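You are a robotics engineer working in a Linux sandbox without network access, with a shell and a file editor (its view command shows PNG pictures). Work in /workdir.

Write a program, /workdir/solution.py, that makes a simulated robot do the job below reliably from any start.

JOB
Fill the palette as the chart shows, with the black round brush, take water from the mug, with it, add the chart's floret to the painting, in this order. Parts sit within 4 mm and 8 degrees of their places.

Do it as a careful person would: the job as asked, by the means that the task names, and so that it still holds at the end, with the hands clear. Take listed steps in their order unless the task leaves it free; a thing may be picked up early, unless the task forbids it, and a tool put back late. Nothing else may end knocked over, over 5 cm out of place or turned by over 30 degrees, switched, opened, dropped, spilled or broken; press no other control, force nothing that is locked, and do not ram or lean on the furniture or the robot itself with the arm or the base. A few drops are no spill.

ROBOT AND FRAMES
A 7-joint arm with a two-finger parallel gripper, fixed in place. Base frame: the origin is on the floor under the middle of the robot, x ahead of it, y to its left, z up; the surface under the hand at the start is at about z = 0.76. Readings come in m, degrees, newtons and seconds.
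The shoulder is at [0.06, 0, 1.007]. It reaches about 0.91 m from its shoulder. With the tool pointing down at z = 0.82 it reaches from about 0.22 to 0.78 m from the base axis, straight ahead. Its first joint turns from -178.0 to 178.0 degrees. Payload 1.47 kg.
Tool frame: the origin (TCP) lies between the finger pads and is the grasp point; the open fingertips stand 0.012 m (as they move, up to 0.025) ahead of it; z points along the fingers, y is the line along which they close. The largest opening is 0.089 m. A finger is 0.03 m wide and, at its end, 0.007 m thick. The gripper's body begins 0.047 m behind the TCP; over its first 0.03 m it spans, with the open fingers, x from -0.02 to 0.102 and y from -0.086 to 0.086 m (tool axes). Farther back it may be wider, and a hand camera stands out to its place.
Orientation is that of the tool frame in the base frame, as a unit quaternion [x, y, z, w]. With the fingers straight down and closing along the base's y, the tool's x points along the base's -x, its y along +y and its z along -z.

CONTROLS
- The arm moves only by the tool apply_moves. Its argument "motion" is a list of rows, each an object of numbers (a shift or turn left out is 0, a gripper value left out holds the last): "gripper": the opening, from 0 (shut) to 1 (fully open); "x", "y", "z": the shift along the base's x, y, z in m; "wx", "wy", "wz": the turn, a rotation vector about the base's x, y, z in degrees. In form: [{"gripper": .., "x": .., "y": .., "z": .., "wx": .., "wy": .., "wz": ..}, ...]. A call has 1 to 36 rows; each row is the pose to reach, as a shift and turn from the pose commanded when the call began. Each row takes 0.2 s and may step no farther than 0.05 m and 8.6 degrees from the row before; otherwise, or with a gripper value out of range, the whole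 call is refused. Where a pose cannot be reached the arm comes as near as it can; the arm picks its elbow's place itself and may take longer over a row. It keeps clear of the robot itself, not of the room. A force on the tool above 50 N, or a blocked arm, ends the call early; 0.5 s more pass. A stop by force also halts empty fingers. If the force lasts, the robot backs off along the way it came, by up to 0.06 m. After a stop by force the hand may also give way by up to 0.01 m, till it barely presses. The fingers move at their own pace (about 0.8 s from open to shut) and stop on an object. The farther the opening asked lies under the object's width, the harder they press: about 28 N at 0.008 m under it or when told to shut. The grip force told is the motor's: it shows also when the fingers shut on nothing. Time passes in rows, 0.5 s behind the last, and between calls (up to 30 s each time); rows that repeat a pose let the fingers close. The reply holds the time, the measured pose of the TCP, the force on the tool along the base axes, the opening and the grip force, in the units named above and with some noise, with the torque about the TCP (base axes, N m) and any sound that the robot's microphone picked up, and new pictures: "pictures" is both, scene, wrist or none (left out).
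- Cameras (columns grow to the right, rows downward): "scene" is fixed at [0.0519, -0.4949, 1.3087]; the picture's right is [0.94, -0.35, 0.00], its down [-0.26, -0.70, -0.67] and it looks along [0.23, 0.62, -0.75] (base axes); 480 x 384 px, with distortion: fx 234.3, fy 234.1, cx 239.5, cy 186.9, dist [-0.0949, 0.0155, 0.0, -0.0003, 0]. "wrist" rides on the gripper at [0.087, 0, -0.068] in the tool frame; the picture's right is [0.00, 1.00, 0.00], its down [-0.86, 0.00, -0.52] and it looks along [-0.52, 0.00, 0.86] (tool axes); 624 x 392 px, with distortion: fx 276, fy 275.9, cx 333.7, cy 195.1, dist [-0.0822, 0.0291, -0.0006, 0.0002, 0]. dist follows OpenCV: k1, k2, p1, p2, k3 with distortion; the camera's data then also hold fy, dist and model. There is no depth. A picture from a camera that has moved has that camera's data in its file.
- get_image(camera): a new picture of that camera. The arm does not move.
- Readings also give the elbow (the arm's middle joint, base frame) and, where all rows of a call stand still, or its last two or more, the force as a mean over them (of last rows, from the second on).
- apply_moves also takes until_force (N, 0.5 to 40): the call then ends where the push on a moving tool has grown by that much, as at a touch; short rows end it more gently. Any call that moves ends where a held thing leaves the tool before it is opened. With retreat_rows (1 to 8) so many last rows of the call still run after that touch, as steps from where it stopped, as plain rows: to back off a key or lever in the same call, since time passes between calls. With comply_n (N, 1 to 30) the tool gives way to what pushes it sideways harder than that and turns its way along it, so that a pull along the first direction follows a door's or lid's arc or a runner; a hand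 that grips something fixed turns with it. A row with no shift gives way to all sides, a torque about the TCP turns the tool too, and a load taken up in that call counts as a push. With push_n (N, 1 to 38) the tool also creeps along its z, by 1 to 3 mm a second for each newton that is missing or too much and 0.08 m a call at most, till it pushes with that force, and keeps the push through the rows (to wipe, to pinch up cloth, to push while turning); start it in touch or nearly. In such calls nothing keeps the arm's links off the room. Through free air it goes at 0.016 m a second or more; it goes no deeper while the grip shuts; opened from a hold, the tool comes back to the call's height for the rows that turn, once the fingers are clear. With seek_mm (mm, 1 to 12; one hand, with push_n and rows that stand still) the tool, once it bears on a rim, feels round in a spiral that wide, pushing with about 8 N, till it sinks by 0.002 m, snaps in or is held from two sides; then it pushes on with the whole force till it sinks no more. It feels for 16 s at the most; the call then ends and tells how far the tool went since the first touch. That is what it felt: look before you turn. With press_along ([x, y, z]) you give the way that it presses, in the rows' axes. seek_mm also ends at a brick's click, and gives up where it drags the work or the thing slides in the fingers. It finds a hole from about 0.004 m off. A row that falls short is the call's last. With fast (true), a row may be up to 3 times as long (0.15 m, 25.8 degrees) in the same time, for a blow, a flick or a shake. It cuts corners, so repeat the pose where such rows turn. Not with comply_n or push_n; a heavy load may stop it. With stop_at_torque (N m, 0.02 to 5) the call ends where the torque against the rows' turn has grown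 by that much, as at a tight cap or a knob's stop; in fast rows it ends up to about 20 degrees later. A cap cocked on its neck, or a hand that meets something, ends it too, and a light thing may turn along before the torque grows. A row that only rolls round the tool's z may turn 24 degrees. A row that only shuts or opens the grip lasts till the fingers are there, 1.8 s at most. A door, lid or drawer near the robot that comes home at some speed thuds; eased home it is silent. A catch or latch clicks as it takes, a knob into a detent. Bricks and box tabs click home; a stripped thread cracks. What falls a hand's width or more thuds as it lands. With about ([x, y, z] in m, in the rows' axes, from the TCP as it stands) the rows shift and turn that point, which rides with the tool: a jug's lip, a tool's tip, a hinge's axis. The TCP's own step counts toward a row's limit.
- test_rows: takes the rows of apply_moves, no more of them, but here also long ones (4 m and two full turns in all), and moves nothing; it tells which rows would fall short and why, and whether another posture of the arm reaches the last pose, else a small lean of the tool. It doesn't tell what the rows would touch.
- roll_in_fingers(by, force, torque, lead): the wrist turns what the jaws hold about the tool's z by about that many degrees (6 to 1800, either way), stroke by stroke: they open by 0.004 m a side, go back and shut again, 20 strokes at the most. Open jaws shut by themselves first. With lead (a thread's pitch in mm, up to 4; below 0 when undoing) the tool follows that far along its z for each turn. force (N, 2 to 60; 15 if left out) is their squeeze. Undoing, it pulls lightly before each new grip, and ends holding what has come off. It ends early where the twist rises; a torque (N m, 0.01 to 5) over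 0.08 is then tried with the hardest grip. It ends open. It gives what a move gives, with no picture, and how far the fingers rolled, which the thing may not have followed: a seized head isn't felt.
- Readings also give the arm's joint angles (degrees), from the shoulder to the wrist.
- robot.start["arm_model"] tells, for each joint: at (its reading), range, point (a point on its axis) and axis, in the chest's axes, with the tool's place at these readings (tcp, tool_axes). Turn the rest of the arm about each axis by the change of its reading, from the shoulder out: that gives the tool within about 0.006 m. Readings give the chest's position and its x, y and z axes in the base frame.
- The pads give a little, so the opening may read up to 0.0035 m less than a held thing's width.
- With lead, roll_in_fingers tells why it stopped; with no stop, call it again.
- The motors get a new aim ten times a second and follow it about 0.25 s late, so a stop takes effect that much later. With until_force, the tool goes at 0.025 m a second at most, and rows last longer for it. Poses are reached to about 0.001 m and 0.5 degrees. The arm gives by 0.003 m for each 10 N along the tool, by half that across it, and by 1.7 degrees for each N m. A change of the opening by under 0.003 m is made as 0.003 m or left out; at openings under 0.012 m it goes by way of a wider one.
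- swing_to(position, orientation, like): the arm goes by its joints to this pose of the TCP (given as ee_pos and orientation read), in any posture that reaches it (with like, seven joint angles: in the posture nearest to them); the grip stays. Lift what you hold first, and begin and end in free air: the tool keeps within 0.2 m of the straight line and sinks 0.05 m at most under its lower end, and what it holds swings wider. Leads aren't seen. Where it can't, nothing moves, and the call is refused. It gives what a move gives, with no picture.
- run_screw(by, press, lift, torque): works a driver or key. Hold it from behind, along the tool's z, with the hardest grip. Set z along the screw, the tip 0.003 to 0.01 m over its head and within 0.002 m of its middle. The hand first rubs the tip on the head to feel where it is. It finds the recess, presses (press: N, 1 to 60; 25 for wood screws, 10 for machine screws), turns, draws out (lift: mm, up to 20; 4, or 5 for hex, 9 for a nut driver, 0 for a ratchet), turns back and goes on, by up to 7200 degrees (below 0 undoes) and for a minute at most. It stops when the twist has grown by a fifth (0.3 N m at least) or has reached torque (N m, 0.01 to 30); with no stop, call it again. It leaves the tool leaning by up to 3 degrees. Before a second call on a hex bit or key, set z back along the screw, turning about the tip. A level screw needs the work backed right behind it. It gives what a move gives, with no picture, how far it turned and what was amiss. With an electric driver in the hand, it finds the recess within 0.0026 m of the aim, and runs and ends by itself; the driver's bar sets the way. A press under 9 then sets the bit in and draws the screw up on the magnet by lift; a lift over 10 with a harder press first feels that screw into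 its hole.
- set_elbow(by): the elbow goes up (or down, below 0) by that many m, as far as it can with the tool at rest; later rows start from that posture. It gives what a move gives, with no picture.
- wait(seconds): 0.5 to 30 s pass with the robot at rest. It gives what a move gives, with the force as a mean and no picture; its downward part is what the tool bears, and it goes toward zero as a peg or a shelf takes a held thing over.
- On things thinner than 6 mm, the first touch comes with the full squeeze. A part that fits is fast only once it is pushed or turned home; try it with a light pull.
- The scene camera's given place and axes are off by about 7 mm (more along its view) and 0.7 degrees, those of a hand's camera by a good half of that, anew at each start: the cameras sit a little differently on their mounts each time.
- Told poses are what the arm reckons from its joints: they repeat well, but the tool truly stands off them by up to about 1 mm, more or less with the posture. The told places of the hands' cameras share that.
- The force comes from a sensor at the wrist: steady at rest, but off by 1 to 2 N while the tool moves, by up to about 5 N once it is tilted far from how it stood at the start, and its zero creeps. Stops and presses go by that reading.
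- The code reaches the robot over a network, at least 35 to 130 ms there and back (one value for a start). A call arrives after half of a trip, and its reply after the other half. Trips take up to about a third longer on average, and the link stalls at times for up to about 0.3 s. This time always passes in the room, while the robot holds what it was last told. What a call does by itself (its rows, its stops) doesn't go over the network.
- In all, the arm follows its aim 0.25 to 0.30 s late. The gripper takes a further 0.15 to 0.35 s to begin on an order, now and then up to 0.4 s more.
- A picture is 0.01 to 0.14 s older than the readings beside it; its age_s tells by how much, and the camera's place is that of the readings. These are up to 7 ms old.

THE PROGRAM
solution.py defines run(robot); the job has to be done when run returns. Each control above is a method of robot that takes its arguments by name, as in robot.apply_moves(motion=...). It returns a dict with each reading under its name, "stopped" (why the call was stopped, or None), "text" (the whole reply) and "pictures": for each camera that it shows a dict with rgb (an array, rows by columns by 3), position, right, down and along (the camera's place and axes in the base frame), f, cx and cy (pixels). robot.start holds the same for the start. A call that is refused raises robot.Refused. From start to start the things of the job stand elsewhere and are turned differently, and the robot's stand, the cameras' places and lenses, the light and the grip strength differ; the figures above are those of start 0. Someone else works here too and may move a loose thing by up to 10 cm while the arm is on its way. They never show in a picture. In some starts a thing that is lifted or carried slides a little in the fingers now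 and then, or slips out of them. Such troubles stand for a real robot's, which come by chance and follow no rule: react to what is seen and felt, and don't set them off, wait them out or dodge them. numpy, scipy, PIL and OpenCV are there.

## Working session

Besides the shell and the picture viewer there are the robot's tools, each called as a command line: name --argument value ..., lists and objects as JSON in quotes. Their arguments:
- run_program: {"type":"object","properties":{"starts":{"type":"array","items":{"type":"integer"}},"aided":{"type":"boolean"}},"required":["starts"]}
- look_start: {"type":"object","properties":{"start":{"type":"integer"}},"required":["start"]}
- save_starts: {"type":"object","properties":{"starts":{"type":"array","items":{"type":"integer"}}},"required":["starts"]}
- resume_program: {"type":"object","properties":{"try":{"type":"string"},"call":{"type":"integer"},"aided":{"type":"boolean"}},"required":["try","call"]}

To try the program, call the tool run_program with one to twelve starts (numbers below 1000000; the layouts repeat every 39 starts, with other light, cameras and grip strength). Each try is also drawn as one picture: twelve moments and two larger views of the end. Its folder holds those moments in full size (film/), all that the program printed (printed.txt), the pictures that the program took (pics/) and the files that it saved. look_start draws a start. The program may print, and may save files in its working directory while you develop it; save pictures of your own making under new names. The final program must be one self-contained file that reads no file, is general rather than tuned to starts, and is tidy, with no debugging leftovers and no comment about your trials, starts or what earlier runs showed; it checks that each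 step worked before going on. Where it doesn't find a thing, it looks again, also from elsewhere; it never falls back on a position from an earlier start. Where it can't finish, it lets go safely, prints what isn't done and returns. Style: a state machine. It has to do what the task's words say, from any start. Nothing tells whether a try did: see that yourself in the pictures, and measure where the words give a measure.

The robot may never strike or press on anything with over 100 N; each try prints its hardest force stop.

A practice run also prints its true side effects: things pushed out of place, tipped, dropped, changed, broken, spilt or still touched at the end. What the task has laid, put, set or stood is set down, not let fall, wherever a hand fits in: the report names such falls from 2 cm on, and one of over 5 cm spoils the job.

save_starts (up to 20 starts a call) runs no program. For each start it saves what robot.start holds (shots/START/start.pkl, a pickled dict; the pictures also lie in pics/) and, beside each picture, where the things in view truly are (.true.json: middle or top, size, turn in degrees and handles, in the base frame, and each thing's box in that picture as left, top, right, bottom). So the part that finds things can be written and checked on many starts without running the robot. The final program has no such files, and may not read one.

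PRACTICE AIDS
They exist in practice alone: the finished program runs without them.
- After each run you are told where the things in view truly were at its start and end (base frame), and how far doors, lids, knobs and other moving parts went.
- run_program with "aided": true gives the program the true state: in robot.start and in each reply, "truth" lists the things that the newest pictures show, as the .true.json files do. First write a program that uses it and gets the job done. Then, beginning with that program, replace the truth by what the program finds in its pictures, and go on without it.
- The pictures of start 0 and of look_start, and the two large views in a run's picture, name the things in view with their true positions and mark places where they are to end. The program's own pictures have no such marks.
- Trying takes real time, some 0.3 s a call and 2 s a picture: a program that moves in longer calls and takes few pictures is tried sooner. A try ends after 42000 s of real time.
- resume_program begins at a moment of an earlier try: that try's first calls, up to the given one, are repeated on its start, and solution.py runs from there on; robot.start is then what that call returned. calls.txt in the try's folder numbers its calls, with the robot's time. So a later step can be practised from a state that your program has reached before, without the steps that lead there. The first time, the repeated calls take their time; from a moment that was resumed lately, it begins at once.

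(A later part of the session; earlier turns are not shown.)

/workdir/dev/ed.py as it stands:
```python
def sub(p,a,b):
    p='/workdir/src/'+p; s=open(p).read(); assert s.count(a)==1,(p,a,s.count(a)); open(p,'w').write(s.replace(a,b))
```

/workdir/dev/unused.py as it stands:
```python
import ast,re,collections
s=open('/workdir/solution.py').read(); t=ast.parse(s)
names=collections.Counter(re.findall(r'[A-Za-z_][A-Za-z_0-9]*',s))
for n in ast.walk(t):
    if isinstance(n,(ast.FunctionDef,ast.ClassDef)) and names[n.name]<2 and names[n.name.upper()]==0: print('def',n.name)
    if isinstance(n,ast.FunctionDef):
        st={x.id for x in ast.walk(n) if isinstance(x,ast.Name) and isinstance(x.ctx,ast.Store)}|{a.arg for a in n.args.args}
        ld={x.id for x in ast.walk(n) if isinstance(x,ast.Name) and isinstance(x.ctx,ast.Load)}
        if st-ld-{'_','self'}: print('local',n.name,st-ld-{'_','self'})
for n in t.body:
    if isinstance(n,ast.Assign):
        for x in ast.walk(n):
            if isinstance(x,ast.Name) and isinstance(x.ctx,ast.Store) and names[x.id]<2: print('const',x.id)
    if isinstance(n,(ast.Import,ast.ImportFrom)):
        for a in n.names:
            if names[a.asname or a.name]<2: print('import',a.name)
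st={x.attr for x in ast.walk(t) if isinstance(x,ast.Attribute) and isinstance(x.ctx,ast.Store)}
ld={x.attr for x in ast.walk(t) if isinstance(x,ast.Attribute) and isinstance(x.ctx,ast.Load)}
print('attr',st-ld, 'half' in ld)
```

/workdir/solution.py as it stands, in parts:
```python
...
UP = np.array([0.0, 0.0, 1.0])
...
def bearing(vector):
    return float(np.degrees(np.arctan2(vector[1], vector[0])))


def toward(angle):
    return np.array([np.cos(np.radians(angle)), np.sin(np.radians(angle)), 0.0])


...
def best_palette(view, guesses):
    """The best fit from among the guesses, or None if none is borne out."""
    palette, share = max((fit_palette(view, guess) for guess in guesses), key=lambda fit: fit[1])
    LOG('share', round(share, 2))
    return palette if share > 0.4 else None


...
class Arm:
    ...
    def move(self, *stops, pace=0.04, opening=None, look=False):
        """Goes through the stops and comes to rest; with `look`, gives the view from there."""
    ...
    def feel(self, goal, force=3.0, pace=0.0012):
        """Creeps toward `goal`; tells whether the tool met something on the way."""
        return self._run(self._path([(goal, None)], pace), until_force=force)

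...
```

```bash
cd /workdir; sed -n 300,405p src/80_job.py
```

```text
        pressing = not arm.reply["stopped"]  # after a stop the hand has already given way
        arm.set_opening(PAN_RELEASE, lift=0.0007 + 0.001 * pressing)
        view = arm.move(arm.rise(self.desk_z + HOVER), look=True)
        self.locate_palette(view)
        face = self.palette.slot(self.slot) + SEATED_FACE * UP
        pan = fit_pan(view, face, self.palette.yaw, slack=0.002)
        LOG('seated', pan and (pan.centre - face) @ spin(self.palette.yaw) * 1e3, self.palette.centre * 1e3)
        if pan is None or not self.seated(self.slot, pan):
            raise Trouble("the pan does not sit in its slot")
        self.doubted.discard(self.slot)
        return self.next_pan()

    def sight_pan(self, near):
        """The present slot's pan from close above, if it lies about `near` with its paint up."""
        self.arm.point = FINGER_CORNER
        others = [pan.centre for slot, pan in self.stock.pans.items() if slot != self.slot]
        pans = [pan for pan in find_pans(self.arm.look_at(near, 0.19), near + 0.004 * UP, 0.07, slack=0.003)
                if all(apart(pan.centre, other) > 0.009 for other in others)]
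        match = pair_colours([self.tones[self.slot]], [pan.colour for pan in pans])
        LOG('sight', self.slot, len(pans), match and (pans[match[0]].centre * 1e3, pans[match[0]].yaw))
        return pans[match[0]] if match else None

    def feels_seated(self):
        """Tells by a touch on its top whether the pan is right down in its slot."""
        face = self.palette.slot(self.slot) + SEATED_FACE * UP
        self.arm.move((face + 0.025 * UP, tool_axes(self.palette.yaw, PAN_LEAN)), (face + 0.008 * UP, None),
                      opening=0.008)
        return self.arm.touch(face, 0.003) < 0.0015

    def rescue_heading(self, pan, turn):
        """A heading `turn` from the pan's length; where the arm has the choice, away from an end wall."""
        heading, y = wrap(pan.yaw + turn, 180), self.palette.local(pan.centre)[1]
        away = y - np.copysign(HALF_LENGTH, y)
        return wrap(heading + 180) if abs(heading) > 65 and heading * away < 0 else heading

    def rescue_pan(self):
        """Takes up a pan that may lie tilted, on its side or on something, by any grip that holds."""
        arm, last = self.arm, self.loose.pop(self.slot, None)
        near = last.centre if last else self.lost_at
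        upright = self.sight_pan(near)
        pan = upright or tumbled_pan(self.full_stock or self.stock, self.stock, self.slot, near)
        if pan is None:
            raise Trouble("the pan is not where it was")
        if upright and self.seated(self.slot, pan) and self.feels_seated():
            self.doubted.discard(self.slot)
            return self.next_pan()
        hover = at_height(pan.centre, self.desk_z + 0.036)
        lowest = at_height(hover, self.desk_z)
        if self.palette.covers(pan.centre):  # the fingers must clasp neither dividers nor a hidden pan
            hides_one = upright and len(self.stock.pans) < len(self.tones)
            lowest[2] += PAN_GRIP_DEPTH + DIVIDER_HEIGHT + (SEATED_FACE + 0.001 if hides_one else 0.0)
        for _ in range(2):
            turn, lean, back, opening = RESCUE_GRIPS[self.rescues % len(RESCUE_GRIPS)]
            self.rescues += 1
            axes = self.aim_at_pan(self.rescue_heading(pan, turn), lean, back)
            arm.move(arm.rise(hover[2]), (hover, axes), opening=opening)
            arm.raise_elbow(drift=30.0)
            squeeze = PAN_SIZE[0 if turn else 1 if upright else 2] - 0.004
            drawn_in = finger_reach(squeeze) - finger_reach(opening)
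            arm.touch(lowest, drawn_in)
            arm.set_opening(squeeze, lift=0.0005 + drawn_in)
            LOG('  grip', turn, back, (arm.place[2] - self.desk_z - PAN_GRIP_DEPTH) * 1e3, arm.opening)
            if arm.holds and self.lifts_alone():
                return State.SET_PAN_DOWN
            arm.set_opening(opening)
        raise Trouble("the pan is not to be gripped")

    def lifts_alone(self):
        """Tries the grip by a short lift, and goes back down if the palette comes along.

        With the palette out of view, the opening has to tell that there is only a pan in the fingers.
        """
        arm, start = self.arm, self.arm.place
        before = best_palette(arm.move(look=True), [self.palette])
        if before is None:
            return abs(PAN_SIZE - arm.opening).min() < 0.0009
        after = best_palette(arm.move((start + 0.008 * UP, None), pace=0.004, look=True), [before])
        LOG('  lift', arm.reply['contact_force'], before and before.centre * 1e3, after and after.centre * 1e3)
        if after and np.linalg.norm(after.centre - before.centre) < 0.003:
            return arm.holds
        arm.feel(start)
        return False

    def set_pan_down(self):
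        """Stands the held pan on the bare desk, from where it can be gripped afresh."""
        arm = self.arm
        length = arm.axes[:, 1 if arm.opening > PAN_SIZE[:2].mean() else 0]
        axes = spin(wrap(self.palette.yaw - bearing(length), 180)) @ arm.axes
        over = at_height(self.spare, max(arm.place[2] + 0.012, self.desk_z + CARRY))
        arm.move(arm.rise(over[2]), (over, axes), pace=CARRY_PACE)
        arm.touch(self.spare, 0.0)
        arm.set_opening(arm.opening + 0.012)
        self.doubted.discard(self.slot)
        self.rescues = 0
        return State.RIGHT_PAN

    def right_pan(self):
        """Rolls the pan that was set down by a quarter turn, unless its paint is up."""
        arm = self.arm
        arm.point = FINGER_CORNER
        if find_pans(arm.look_at(self.spare, 0.19), self.spare + PAN_HEIGHT * UP, 0.04):
            return State.FIND_PANS
        heading = self.palette.yaw - np.copysign(90, self.spare[1])
        before, after = (tool_axes(heading, lean) for lean in ROLL_LEANS)
        corner = self.spare - 0.007 * toward(heading)
        arm.move((at_height(corner, arm.place[2]), before), (corner + 0.03 * UP, None), opening=0.056)
```

```bash
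cd /workdir; ls -lt --time-style=full-iso runs | head -8; for s in 108 1 5 12; do echo == $s; cat runs/035_start$s/printed.txt | tail -15; done; ls runs/035_start108
```

```text
total 564
drwxr-xr-x 4 agent agent 12288 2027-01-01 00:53:45.149358695 +0000 035_start1
drwxr-xr-x 4 agent agent 12288 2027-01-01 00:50:44.901351092 +0000 035_start12
drwxr-xr-x 4 agent agent 12288 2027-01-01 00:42:23.873329959 +0000 035_start5
drwxr-xr-x 4 agent agent  4096 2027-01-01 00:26:58.969290949 +0000 035_start108
drwxr-xr-x 4 agent agent  4096 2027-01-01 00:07:33.069241773 +0000 034_start5
drwxr-xr-x 4 agent agent  4096 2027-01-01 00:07:01.405240437 +0000 034_start1
drwxr-xr-x 4 agent agent  4096 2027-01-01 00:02:49.485229812 +0000 034_start108
== 108
[22] RIGHT_PAN: the fingers missed the pan
[27] RESCUE_PAN: the pan is not to be gripped
[33] RESCUE_PAN: the pan is not to be gripped
[37] RESCUE_PAN: the pan is not to be gripped
[41] RESCUE_PAN: the pan is not to be gripped
[47] RESCUE_PAN: the pan is not to be gripped
[51] RESCUE_PAN: the pan is not to be gripped
[55] RESCUE_PAN: the pan is not to be gripped
[61] RESCUE_PAN: the pan is not to be gripped
[61] Not done: filling the palette, taking water from the mug, painting the floret.
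== 1
[100] RESCUE_PAN: the pan is not to be gripped
[104] RESCUE_PAN: the pan is not to be gripped
[114] GRIP_PAN: the fingers do not get down beside the pan
[192] RESCUE_PAN: the pan is not to be gripped
[199] RESCUE_PAN: the pan is not to be gripped
[227] RESCUE_PAN: the pan is not to be gripped
[233] RESCUE_PAN: the pan is not to be gripped
[245] RESCUE_PAN: a move fell short
[251] SET_PAN_DOWN: a move fell short
[257] FIND_PANS: a move fell short
[260] FIND_PANS: a move fell short
[263] FIND_PANS: a move fell short
[266] FIND_PANS: a move fell short
[266] Not done: filling the palette, taking water from the mug, painting the floret.
== 5
[14] RESCUE_PAN: the pan is not to be gripped
[177] RESCUE_PAN: the pan is not where it was
[185] RESCUE_PAN: the pan is not where it was
[193] RESCUE_PAN: the pan is not where it was
[201] RESCUE_PAN: the pan is not where it was
[209] RESCUE_PAN: the pan is not where it was
[217] RESCUE_PAN: the pan is not where it was
[225] RESCUE_PAN: the pan is not where it was
[233] RESCUE_PAN: the pan is not where it was
[233] Not done: filling the palette, taking water from the mug, painting the floret.
== 12
[34] RIGHT_PAN: the fingers missed the pan
[105] RESCUE_PAN: a move was stopped (stopped in row 3: the held thing left the tool; the commanded pose is now the measured one)
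[162] RESCUE_PAN: the pan is not to be gripped
[172] RESCUE_PAN: the pan is not to be gripped
[183] RESCUE_PAN: the pan is not to be gripped
[193] RESCUE_PAN: the pan is not to be gripped
[203] RESCUE_PAN: the pan is not to be gripped
[209] RESCUE_PAN: the pan is not to be gripped
[215] RESCUE_PAN: the pan is not to be gripped
[221] RESCUE_PAN: the pan is not to be gripped
[221] Not done: filling the palette, taking water from the mug, painting the floret.
001_find_palette.pkl
002_measure_camera.pkl
003_measure_camera.pkl
004_measure_camera.pkl
005_measure_camera.pkl
006_read_chart.pkl
007_find_pans.pkl
008_find_pans.pkl
009_find_pans.pkl
010_grip_pan.pkl
011_find_pans.pkl
012_find_pans.pkl
013_find_pans.pkl
014_find_pans.pkl
015_find_pans.pkl
016_find_pans.pkl
017_find_pans.pkl
018_rescue_pan.pkl
019_rescue_pan.pkl
020_rescue_pan.pkl
021_right_pan.pkl
022_right_pan.pkl
023_find_pans.pkl
024_find_pans.pkl
025_find_pans.pkl
026_find_pans.pkl
027_rescue_pan.pkl
028_find_pans.pkl
029_find_pans.pkl
030_find_pans.pkl
031_rescue_pan.pkl
032_rescue_pan.pkl
033_rescue_pan.pkl
034_find_pans.pkl
035_find_pans.pkl
036_find_pans.pkl
037_rescue_pan.pkl
038_find_pans.pkl
039_find_pans.pkl
040_find_pans.pkl
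041_rescue_pan.pkl
042_find_pans.pkl
043_find_pans.pkl
044_find_pans.pkl
045_rescue_pan.pkl
046_rescue_pan.pkl
047_rescue_pan.pkl
048_find_pans.pkl
049_find_pans.pkl
050_find_pans.pkl
051_rescue_pan.pkl
052_find_pans.pkl
053_find_pans.pkl
054_find_pans.pkl
055_rescue_pan.pkl
056_find_pans.pkl
057_find_pans.pkl
058_find_pans.pkl
059_rescue_pan.pkl
060_rescue_pan.pkl
061_rescue_pan.pkl
calls.log
calls.txt
film
film.png
log.txt
pics
printed.txt
solution.py
```

```bash
cd /workdir; grep -vE "^\[[0-9]+,[0-9]+\] pans" runs/035_start108/log.txt | head -32 | cut -c1-220; echo; grep -E "grip |lift|TRUE|PRINT" runs/035_start1/log.txt | tail -22 | cut -c1-200
```

```text
[0,4] elbow [-0.1, -14.1, -0.1, 126.3, 0.0, 68.2, 0.3]
[1,7] share 0.65
[2,8] share 0.86
[2,10] elbow [-4.0, -19.5, -2.7, 158.8, -77.5, 3.8, 80.2]
[3,12] share 0.88
[4,13] share 0.86
[5,14] share 0.92
[5,16] fing 0.05445924326777374 dz 0.28279184009416536
[5,16] cal [  86.28    1.14  -64.42 -422.16 -429.44 1523.18] [524.19   2.83 765.39] -10.847105516815711 0.0001836155182190559 0.7656744517467035
[6,19] elbow [70.7, 86.2, -90.5, 139.9, -13.6, -50.4, 95.1]
[7,21] share 0.77
[7,23] elbow [84.9, 60.5, -121.4, 147.1, -101.0, -70.3, 105.2]
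[8,27] elbow [25.6, -21.2, 2.9, 151.6, -31.9, 25.6, 55.0]
[9,31] elbow [-38.0, -33.9, 10.2, 160.1, 40.3, 31.5, -58.8]
[10,35] touch 0 -1.9920150361590894
[10,40] TESTDROP 0 4 [3, 4, 5, 6, 7]
[10,42] elbow [24.6, -2.7, -10.8, 132.6, -13.5, 31.9, 31.3]
[11,44] share 0.77
[13,48] elbow [-40.3, -34.4, 12.5, 160.0, 41.7, 32.5, -59.9]
[16,54] elbow [19.4, 6.2, 7.7, 123.2, -33.2, 26.2, 53.7]
[17,58] elbow [-26.4, -10.6, -0.4, 142.3, 33.5, 23.8, -54.7]
[18,60] sight 0 0 {}
[18,60] TRUE [('lemon yel', [0.546, 0.129, 0.769], 166.0, 90)] [552.67 105.08 768.98]
[18,60] tumbled 0.05837439 [549.67 128.08 774.78]
[18,63] elbow [26.2, -1.4, -8.5, 130.4, -18.8, 35.2, 45.6]
[18,67]   grip 0 0.008 3.7991488713133355 0.0109
[19,68] share 0.93
[20,69] share 0.44
[20,69]   lift [-0.3, 0.0, -0.9] [517.98   9.3  765.61] [517.29   8.05 767.68]
[21,77] right 0.03 [ 0.27  0.44 15.43] [420.26  44.17 760.28]
[21,79]  rolled 0.03 [-0.32 -0.05 13.15] stopped in row 4: the force on the tool changed by as much as was asked; the commanded pose now lies on the row's line, as far along as the tool got [41.5, 38.7, -6.5, 111.3, -37.
[22,86] right 0.0125 [ 0.41 -0.05 16.5 ] [420.26  44.17 760.28]

[227,763]   lift [-0.2, 0.2, -1.5] [403.56  65.51 766.03] None
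[227,765] PRINT RESCUE_PAN: the pan is not to be gripped
[231,772] TRUE [('lamp blac', [0.382, -0.042, 0.77], -87.0, 0)] [381.04 -44.29 768.52]
[231,776]   grip 0 -0.004 6.031514495214502 0.0209
[233,778]   lift [-0.9, 0.4, -1.3] [403.4   66.95 765.67] None
[233,787]   grip 90 0.015 13.416198816857134 0.0255
[233,788] PRINT RESCUE_PAN: the pan is not to be gripped
[237,792] TRUE [('lamp blac', [0.382, -0.04, 0.77], -87.0, 0)] [381.11 -42.17 768.52]
[237,796]   grip 0 0.015 13.620937936177864 0.0144
[237,804]   grip 90 0.002 6.3247575837387995 0.0319
[239,806]   lift [-0.4, 0.0, -1.2] [403.59  67.66 766.38] [402.88  67.49 768.97]
[245,818] TRUE [('lamp blac', [0.297, -0.002, 0.77], -87.0, 0)] [297.51  -8.1  768.52]
[245,819] PRINT RESCUE_PAN: a move fell short
[249,826] TRUE [('lamp blac', [0.297, -0.002, 0.77], -87.0, 0)] [294.77  -3.08 768.52]
[249,833]   grip 90 0.004 6.157917113797823 0.0319
[251,835]   lift [-0.2, -0.3, -2.1] [318.75 103.49 765.64] [318.64 103.25 766.53]
[251,836] PRINT SET_PAN_DOWN: a move fell short
[257,852] PRINT FIND_PANS: a move fell short
[260,858] PRINT FIND_PANS: a move fell short
[263,864] PRINT FIND_PANS: a move fell short
[266,870] PRINT FIND_PANS: a move fell short
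[266,871] PRINT Not done: filling the palette, taking water from the mug, painting the floret.
```

View /workdir/runs/035_start108/film.png

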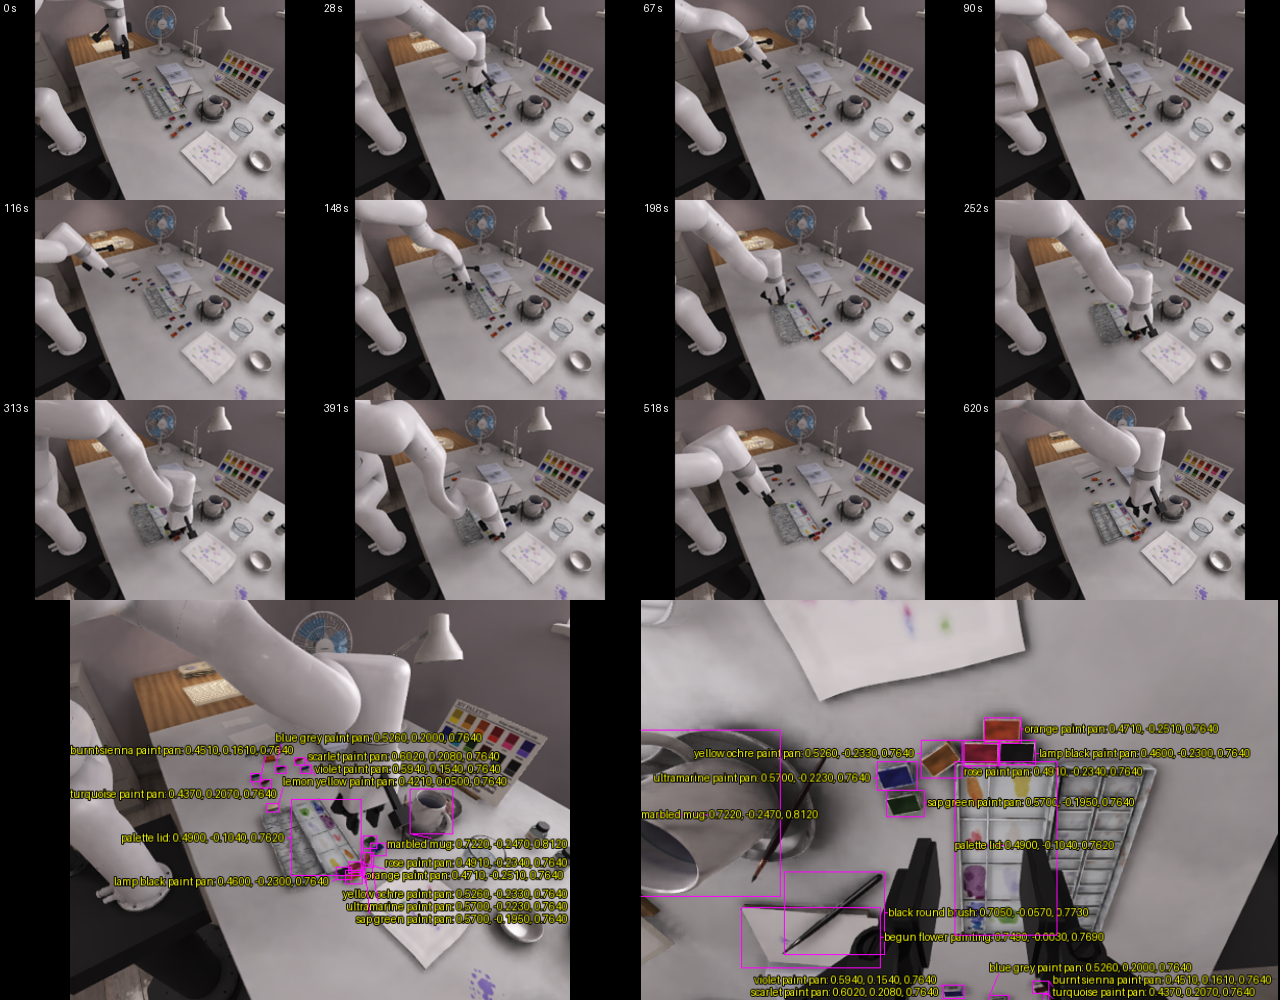

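```bash
cd /workdir; cat src/70_arm.py; sed -n 1,60p src/10_base.py
```

```text
# ---------------------------------------------------------------- the arm

WRIST_BEHIND_TCP = 0.243
WRIST_REACH = 0.705
WRIST_CRAMPED = 0.255  # nearer to the shoulder, the elbow is at the end of its range
HOME = np.array([0.46, 0.0, 1.0])
OVER_ALL = 0.15  # a height over the desk that clears the mug and the glass
ELBOW_UP = [0.0, 0.0, 0.0, 100.0, 0.0, 80.0]  # but for the last joint, which follows the heading
FINGER_CORNER = np.array([-0.015, 0.0, 0.025])  # the fingers' lowest edge when the tool leans


class Trouble(Exception):
    """A step did not work out."""


def wrist_span(tcp, axes):
    return np.linalg.norm(tcp - WRIST_BEHIND_TCP * axes[:, 2] - SHOULDER)


def reachable(tcp, axes):
    return wrist_span(tcp, axes) < WRIST_REACH


class Arm:
    """Moves in the base frame. `point` is the point of the tool frame that a move steers."""

    def __init__(self, robot):
        self.robot = robot
        self.mount = told_mount(robot.start)
        self.point = np.zeros(3)
        self.readings = 0
        self.fell_short = False
        self._note(robot.start)

    def _note(self, reply, aim=None):
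        """Takes the pose from a reply; while moves reach their aims, their scatter is averaged out."""
        self.reply, self.opening = reply, float(reply["opening"])
        tcp, turn = np.array(reply["ee_pos"], float), Rotation.from_quat(reply["orientation"])
        if aim is None or np.linalg.norm(aim[0] - tcp) > 0.004:
            self.readings = 0
        else:
            self.readings = min(self.readings + 1, 8)
            trust = 1 - 1 / self.readings
            tcp += trust * (aim[0] - tcp)
            lacking = (Rotation.from_matrix(aim[1]) * turn.inv()).as_rotvec()
            turn = Rotation.from_rotvec(trust * lacking) * turn
        self.tcp, self.axes = tcp, turn.as_matrix()

    @property
    def place(self):
        return self.tcp + self.axes @ self.point

    @property
    def holds(self):
        return self.opening > 0.004 and self.reply["grip_force"] > 5

    def _run(self, poses, opening=None, **options):
        """Goes through TCP poses, one a row; tells whether something stopped the arm."""
        for first in range(0, len(poses), 36):
            rows = []
            for tcp, axes in poses[first:first + 36]:
                turn = Rotation.from_matrix(axes @ self.axes.T).as_rotvec(degrees=True)
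                row = dict(zip(("x", "y", "z", "wx", "wy", "wz"), map(float, [*tcp - self.tcp, *turn])))
                if opening is not None:
                    row["gripper"] = opening / FULL_OPENING
                rows.append(row)
            reply = self.robot.apply_moves(motion=rows, **options)
            self._note(reply, None if reply["stopped"] else (tcp, axes))
            if reply["stopped"]:
                return True
        return False

    def _path(self, stops, pace):
        """Evenly paced poses through (place, axes) stops; axes of None stay as they were."""
        poses, place, axes = [], self.place, self.axes
        for goal, goal_axes in stops:
            goal_axes = axes if goal_axes is None else goal_axes
            turn = Rotation.from_matrix(goal_axes @ axes.T).as_rotvec()
            way, angle = np.linalg.norm(goal - place), np.linalg.norm(turn)
            count = int(max(way / pace, (way + angle * np.linalg.norm(self.point)) / 0.045,
                            np.degrees(angle) / 8)) + 1
            for share in np.arange(1, count + 1) / count:
                between = Rotation.from_rotvec(share * turn).as_matrix() @ axes
                poses.append((place + share * (goal - place) - between @ self.point, between))
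            place, axes = goal, goal_axes
        return poses

    def move(self, *stops, pace=0.04, opening=None, look=False):
        """Goes through the stops and comes to rest; with `look`, gives the view from there."""
        poses = self._path(stops, pace) or [(self.tcp, self.axes)]
        if self._run(poses + poses[-1:] * 2, opening, pictures="wrist" if look else "none"):
            raise Trouble(f"a move was stopped ({self.reply['stopped']})")
        self.fell_short = np.linalg.norm(poses[-1][0] - self.tcp) > 0.012
        if self.fell_short:
            raise Trouble("a move fell short")
        return View(self.reply, self.mount) if look else None

    def feel(self, goal, force=3.0, pace=0.0012):
        """Creeps toward `goal`; tells whether the tool met something on the way."""
        return self._run(self._path([(goal, None)], pace), until_force=force)

    def touch(self, goal, depth, force=3.0):
        """Feels down through `goal`, `depth` past it at most; tells how far over it the tool stands."""
        self.feel(goal - depth * UP, force)
        return self.place[2] - goal[2]

    def rise(self, z):
        """The stop straight over the tool at the height `z`, if it is still below that."""
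        return at_height(self.place, max(z, self.place[2])), None

    def set_opening(self, opening, lift=0.0):
        """Moves the fingers, after a lift that keeps them from dragging what they stand on."""
        if lift:
            self.move((self.place + lift * UP, None))
        self._run([(self.tcp, self.axes)] * 4, opening)

    def face_forward(self):
        """Unwinds the wrist till the camera is on the far side of the fingers."""
        heading = bearing(self.axes[:, 0])
        unwound = self.reply["joint angles"][6] - bearing(self.tcp)
        turn = unwound - wrap(heading + unwound)
        for share in (0.5, 1.0):
            self.move(self.rise(HOME[2]), (HOME, tool_axes(heading + share * turn, 0)))
        self.raise_elbow()

    def raise_elbow(self, drift=20.0):
        """Undoes, in free air, a drift of the posture toward the joints' ends, and comes back."""
        if self.fell_short or abs(self.reply["joint angles"][2]) > drift:
            back = self.place, self.axes
            with suppress(Trouble):
                self.move(self.rise(DESK_Z + OVER_ALL))
            if self.reply["stopped"] or self.place[2] < DESK_Z + OVER_ALL - 0.04:
                raise Trouble("the hand does not get up into free air")
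            with suppress(self.robot.Refused):
                self._note(self.robot.swing_to(position=self.tcp.tolist(),
                                               orientation=self.reply["orientation"],
                                               like=ELBOW_UP + [-bearing(self.axes[:, 0])]))
            LOG('elbow', self.reply["joint angles"])
            self.move(back)

    def look_at(self, target, distance, heading=0.0, lean=LOOK_DOWN):
        """The view of `target` from that far and with that lean, or as near to that as the arm gets."""
        for less in range(0, 32, 4):
            axes = tool_axes(heading, lean - less)
            sight = tool_axes(heading, lean - less - LOOK_DOWN)[:, 2]
            tcp = target - distance * sight - axes @ self.mount[:3]
            if wrist_span(tcp, axes) > WRIST_CRAMPED:
                break
        while not reachable(tcp, axes):
            tcp = tcp - 0.005 * toward(bearing(tcp - SHOULDER))
        goal = tcp + axes @ self.point
        self.raise_elbow(drift=45.0)
        return self.move(self.rise(goal[2]), (goal, axes), look=True)


"""Fill the palette after the chart, wet the black brush in the mug and paint the floret.

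Lengths are in metres and angles in degrees, in the base frame unless a name says otherwise.
All seeing is done with the wrist camera, whose mount is first measured against the palette.
"""
from collections import Counter
from contextlib import suppress
from dataclasses import dataclass
from enum import Enum, auto

import cv2
import numpy as np
from numpy.lib.stride_tricks import sliding_window_view
from scipy import ndimage
from scipy.optimize import least_squares, linear_sum_assignment
from scipy.spatial.transform import Rotation

# The robot and its desk.
DESK_Z = 0.76
SHOULDER = np.array([0.06, 0.0, 1.007])
UP = np.array([0.0, 0.0, 1.0])
FULL_OPENING = 0.089
LOOK_DOWN = 31.0  # the tool's lean at which the wrist camera looks straight down


# ---------------------------------------------------------------- geometry

def unit(vector):
    return vector / np.linalg.norm(vector, axis=-1, keepdims=True)


def wrap(angle, period=360.0):
    return (angle + period / 2) % period - period / 2


def bearing(vector):
    return float(np.degrees(np.arctan2(vector[1], vector[0])))


def toward(angle):
    return np.array([np.cos(np.radians(angle)), np.sin(np.radians(angle)), 0.0])


def spin(angle):
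    return np.column_stack([toward(angle), toward(angle + 90), UP])


def at_height(point, z):
    return np.array([point[0], point[1], z])


def apart(a, b):
    """Level distance between two points."""
    return float(np.hypot(a[0] - b[0], a[1] - b[1]))


def tool_axes(heading, lean):
    """The tool with its camera side toward `heading` and its fingers leaning that way."""
    return Rotation.from_euler("ZYX", [heading, -lean, 180], degrees=True).as_matrix()
```

```bash
cd /workdir; cat src/30_pans.py; sed -n 1,60p src/20_palette.py; grep -n "def best_palette" -A28 src/20_palette.py
```

```text
# ---------------------------------------------------------------- the pans

PAN_HEIGHT = 0.0087  # of the paint's face over the pan's foot
PAN_SIZE = np.array([0.030, 0.019, 0.009])
PAINT_HALF = np.array([0.0136, 0.0081])  # half the length and width of that face


@dataclass
class Pan:
    centre: np.ndarray  # the middle of the paint's face
    yaw: float  # the way that its length runs
    colour: np.ndarray  # as a share of white


@dataclass
class Stock:
    """A view of the palette's surroundings, with the pans that were then counted, by their slots."""
    view: View
    palette: Palette
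    pans: dict


def fit_pan(view, centre, yaw, slack=0.0012):
    """A pan's level paint face fitted by its four edges, or None if there is no such face."""
    along = np.linspace(-0.75, 0.75, 9)
    stations = np.array([[side, t] for side in (-1, 1) for t in along]
                        + [[t, side] for side in (-1, 1) for t in along])
    normals = np.trunc(stations)
    core = np.array([[a, b] for a in along for b in along]) * 0.85
    centre, half = np.array(centre, float), PAINT_HALF.copy()
    white = Plan(view, centre, 0.05, 0.002).white()
    for reach in (0.003, 0.002, 0.0012, 0.0012):
        axes = spin(yaw)[:, :2].T
        inside = view.colour(centre + core * PAINT_HALF @ axes) / white
        colour = np.median(inside, axis=0)
        weights = np.maximum(1 - colour, 0.02) ** 2
        offsets = np.arange(-reach - 0.0006, reach + 0.00061, 0.0002)
        edge = centre + stations * half @ axes
        across = view.colour(edge[:, None] + (normals @ axes)[:, None] * offsets[:, None])
        paler = np.sqrt(np.maximum((across / white - colour) @ weights / weights.sum(), 0) + 0.1)
        shift, rise = peaks(paler[:, 6:] - paler[:, :-6], offsets[3:-3])
        shown = view.shows(edge)
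        arms = stations * half
        design = np.column_stack([normals, arms[:, 0] * normals[:, 1] - arms[:, 1] * normals[:, 0],
                                  abs(normals)])
        damping = np.diag([0.01, 0.01, 1e-6, 0.3, 0.3])
        trust = found = 1.0 * (shown & (rise > 0.025))
        for _ in range(4):
            change = np.linalg.solve((design.T * trust) @ design + damping,
                                     (design.T * trust) @ shift + damping[:, 3:] @ (PAINT_HALF - half))
            miss = shift - design @ change
            trust = found / (1 + (miss / (0.25 * reach)) ** 2)
        centre, yaw, half = centre + change[:2] @ axes, yaw + np.degrees(change[2]), half + change[3:]
    on_edge = (found * (abs(miss) < 0.5 * slack)).reshape(4, -1).sum(axis=1)
    even = np.percentile((abs(inside - colour) / (0.09 + 0.3 * colour)).max(axis=1), 85) < 1
    if on_edge.min() < 3 or on_edge.sum() < 26 or abs(half - PAINT_HALF).max() > slack or not even:
        return None
    colour = inside.mean(axis=0) * white / Plan(view, centre, 0.15, 0.003).white()
    return Pan(centre, float(yaw), colour)


def colour_features(colours):
    """Colours as points whose distances tell paints apart: mostly by hue, a little by depth."""
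    logs = np.log(np.asarray(colours) + 0.05)
    return logs - 0.6 * logs.mean(axis=-1, keepdims=True)


def paint_patches(plan, white):
    """Centre and yaw of each patch of one deep colour that is about as large as a pan's face."""
    tone = blur(plan.rgb / white.astype(np.float32), 0.0007 / plan.step)
    features = colour_features(tone)
    deep = (tone.min(axis=2) < 0.42) & plan.seen
    room = cv2.distanceTransform(deep.astype(np.uint8), cv2.DIST_L2, 5) * plan.step
    span = int(0.03 / plan.step)
    patches = []
    for _ in range(200):
        row, column = np.unravel_index(room.argmax(), room.shape)
        if room[row, column] < 0.005:
            break
        top, left = max(row - span, 0), max(column - span, 0)
        window = np.s_[top:row + span, left:column + span]
        close = np.linalg.norm(plan.points[window] - plan.points[row, column], axis=2) < 0.004
        unlike = np.linalg.norm(features[window] - np.median(features[window][close], axis=0), axis=2)
        room[window][close] = 0
        for limit in (0.28, 0.42):
            alike = cv2.morphologyEx((unlike < limit).astype(np.uint8), cv2.MORPH_OPEN,
                                     disc(0.003 / plan.step))
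            labels = cv2.connectedComponents(alike)[1]
            patch = (labels == labels[row - top, column - left]) & (alike > 0)
            room[window][patch & (unlike < 0.28)] = 0
            if 0.5 < patch.sum() * plan.step ** 2 / (4 * PAINT_HALF.prod()) < 1.7:
                (x, y), (length, width), yaw = cv2.minAreaRect(
                    (plan.points[window][patch][:, :2] * 1000).astype(np.float32))
                patches.append((np.array([x / 1000, y / 1000, plan.points[0, 0, 2]]),
                                wrap(yaw if length > width else yaw + 90, 180)))
    return patches


def find_pans(view, centre, half, slack=0.0012):
    """The pans whose faces are level with `centre` and within `half` of it."""
    plan = Plan(view, centre, half, 0.001)
    pans = []
    for place, yaw in paint_patches(plan, plan.white()):
        if all(apart(place, other.centre) > 0.012 for other in pans):
            pans += filter(None, [fit_pan(view, place, yaw, slack)])
    return pans


def paling(before, after, points):
    """How much paler a map of points shows than it did before, though the palette may have shifted."""
    shifted = before.palette.place(after.palette.local(points))
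    now, on_palette, on_desk = (blur(np.log(stock.view.colour(places) + 30), 1.0)
                                for stock, places in ((after, points), (before, shifted), (before, points)))
    covered = after.palette.covers(points)[..., None]
    change = now - np.where(covered, on_palette, np.maximum(on_palette, on_desk))
    change = (change - np.median(change, axis=(0, 1))).max(axis=2)
    return np.clip(change - 0.03, 0, 0.25) * before.view.shows(points) * after.view.shows(points)


def tumbled_pan(before, after, slot, near):
    """A pan about `near` whose paint does not show, as a pale patch that was not there before; or None."""
    points = Plan(after.view, at_height(near, after.palette.centre[2] + 0.009), (0.07, 0.09), 0.001).points
    patch = paling(before, after, points)
    for stock in (before, after):
        ground = stock.view.on_level(stock.view.project(points), stock.palette.centre[2])
        for other, pan in stock.pans.items():
            stayed = other in after.pans and apart(after.pans[other].centre, pan.centre) < 0.01
            half = PAINT_HALF + (0.004 if stayed else 0.013)  # a pan's shade leaves with it
            if stock is before or other != slot:
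                patch *= (abs((ground - pan.centre) @ spin(pan.yaw))[..., :2] > half).any(axis=2)
    score = ndimage.gaussian_filter(patch, (9, 6), mode="constant")
    LOG('tumbled', score.max(), points.reshape(-1, 3)[score.argmax()] * 1e3)
    if score.max() < 0.045:
        return None
    close = np.linalg.norm(points - points.reshape(-1, 3)[score.argmax()], axis=2) < 0.018
    spread = np.cov(points[close][:, :2].T, aweights=patch[close] ** 2)
    return Pan(np.average(points[close], axis=0, weights=patch[close] ** 2),
               wrap(bearing(np.linalg.eigh(spread)[1][:, 1]), 180), np.ones(3))


def pan_slide(view, centre, yaw):
    """How far a pan in the fingers lies ahead of `centre`, by each end of its face; or None."""
    across = centre + np.linspace(-0.005, 0.005, 9)[:, None] * toward(yaw + 90)
    offsets = np.arange(0.004, 0.024, 0.0002)
    slides = []
    for end in (1, -1):
        shade = view.colour(across + (end * offsets)[:, None, None] * toward(yaw)).mean(axis=1)
        paler = np.sqrt(shade[:, shade[0].argmin()] / np.median(view.grey))
        place, rise = peaks((paler[6:] - paler[:-6])[None], offsets[3:-3])
        if rise[0] < 0.06:
            return None
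        slides.append(end * (place[0] - PAINT_HALF[0]))
    return np.array(slides)


# ---------------------------------------------------------------- the palette

SLOT_PITCH = 0.0385
SLOT_ROW = 0.0194  # from the palette's middle line to the middle of a row
HALF_LENGTH = 0.119
DIVIDER_HEIGHT = 0.0055
FLOOR_HEIGHT = 0.0012


def palette_lines(spacing):
    """Points on the bright tops of the palette's walls, and the way that each wall runs.

    The origin is amid the slots, level with the dividers' tops; x points to the open lid.
    """
    crosswise = [(y * SLOT_PITCH + side * 0.0115, 0.0, row * 0.007, row * 0.032)
                 for y in np.arange(-2.5, 3) for side in (-1, 1) for row in (-1, 1)]
    crosswise += [(y, 0.0064, -0.038, 0.038) for y in (-0.1184, 0.1184)]
    crosswise += [(y, 0.0024, 0.053, 0.128) for y in (-0.1183, 0.1183)]
    crosswise += [(y, -0.0008, 0.053, 0.128) for y in (-0.0592, -0.0001, 0.0579)]
    lengthwise = [(x, 0.0, -0.11, 0.11) for x in (-0.0365, -0.0023, 0.0023, 0.0365)]
    lengthwise += [(x, z, -0.11, 0.11) for x, z in
                   ((-0.0431, 0.0064), (0.0431, 0.0064), (0.1042, -0.0005), (0.1329, 0.0024))]
    points, ways = [], []
    for axis, lines in enumerate((crosswise, lengthwise)):
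        for place, z, first, last in lines:
            for run in np.linspace(first, last, int(abs(last - first) / spacing) + 1):
                points.append([run, place, z] if axis == 0 else [place, run, z])
                ways.append(np.eye(3)[axis])
    return np.array(points), np.array(ways)


WALL_POINTS, WALL_WAYS = palette_lines(0.006)


@dataclass
class Palette:
    centre: np.ndarray
    yaw: float

    def place(self, local):
        return self.centre + np.asarray(local) @ spin(self.yaw).T

    def local(self, points):
        return (points - self.centre) @ spin(self.yaw)

    def slot(self, index):
        """Slots count as the chart reads: the hinge's row first, each from left to right."""
        row, column = divmod(index, 6)
        return self.place([SLOT_ROW * (1 - 2 * row), (2.5 - column) * SLOT_PITCH, 0.0])

    def covers(self, points, margin=0.0):
        local = self.local(points)
        return (abs(local[..., 0] - 0.045) < 0.089 + margin) & (abs(local[..., 1]) < HALF_LENGTH + margin)


def spot_palette(view, z):
    """The few poses at the height `z` in which the palette's walls best match a view's dark lines.

    From afar a wall shows by the shade along its foot rather than by its bright top.
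    """
142:def best_palette(view, guesses):
143-    """The best fit from among the guesses, or None if none is borne out."""
144-    palette, share = max((fit_palette(view, guess) for guess in guesses), key=lambda fit: fit[1])
145-    LOG('share', round(share, 2))
146-    return palette if share > 0.4 else None
147-
148-
149-def track_palette(view, near):
150-    """The palette about at the pose `near`, or None."""
151-    shifts = [[0, y, 0] for y in (0, -SLOT_PITCH, SLOT_PITCH)]
152-    shifts += [[x, y, 0] for x in (-0.012, 0.012) for y in (-0.012, 0.012)]
153-    return best_palette(view, [Palette(centre, near.yaw) for centre in near.place(shifts)])
154-
155-
156-def lid_walls(view, palette):
157-    """How strongly lines show where the walls of the open lid would be."""
158-    pixels, normals, shown = wall_normals(view, palette)
159-    lid = shown & (WALL_POINTS[:, 0] > 0.05)
160-    contrast = np.ptp(ridges(view, pixels[lid], normals[lid], np.arange(-2.5, 3, 0.5)), axis=1)
161-    return np.clip(contrast - 0.03, 0, 0.1).sum()
162-
163-
164-def find_palette(view):
165-    """The palette anywhere in the view, or None.
166-
167-    It may seem nearer or farther than it is, and only its lid tells which way round it lies.
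168-    """
169-    heights = DESK_Z + DIVIDER_HEIGHT + np.linspace(-0.024, 0.024, 5)
170-    palette = best_palette(view, [guess for z in heights for guess in spot_palette(view, z)])
```

```bash
cd /workdir; cat > dev/e8.py <<'EOF'
from ed import sub
sub('80_job.py', '''        """Tries the grip by a short lift, and goes back down if the palette comes along.
''', '''        """Tries the grip by a short lift and a step aside, and goes back if the palette comes along.
''')
sub('80_job.py', '''        after = best_palette(arm.move((start + 0.008 * UP, None), pace=0.004, look=True), [before])
''', '''        lifted = start + 0.008 * UP
        aside = lifted + 0.008 * toward(bearing(before.centre - start))
        after = best_palette(arm.move((lifted, None), (aside, None), pace=0.004, look=True), [before])
''')
sub('80_job.py', '''            return arm.holds
        arm.feel(start)
''', '''            return arm.holds
        arm.move((lifted, None), pace=0.004)
        arm.feel(start)
''')
EOF
python3 dev/e8.py; sh dev/final.sh; python3 dev/unused.py; wc -l solution.py; cat dev/final.sh; cat dev/build.sh
```

```text
1656 solution.py
attr set() False
1656 solution.py
#!/bin/sh
# final.sh: tidy solution.py (LOG lines stripped)
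cd /workdir; sh dev/build.sh; cat src/[0-9]*.py | grep -v '^ *LOG(' > solution.py
python3 -m py_compile solution.py && awk 'length>110{print FILENAME": "FNR": "length}' solution.py; grep -n "LOG" solution.py
python3 -m pyflakes solution.py 2>/dev/null; wc -l solution.py
#!/bin/sh
# build.sh [dev]: concatenate sources
cd /workdir; cat src/[0-9]*.py > dev/sol.py
if [ -n "$1" ]; then cat dev/sol.py dev/$1.py > solution.py; else cp dev/sol.py solution.py; fi
sed -i "1i def LOG(*a): pass" dev/sol.py
```

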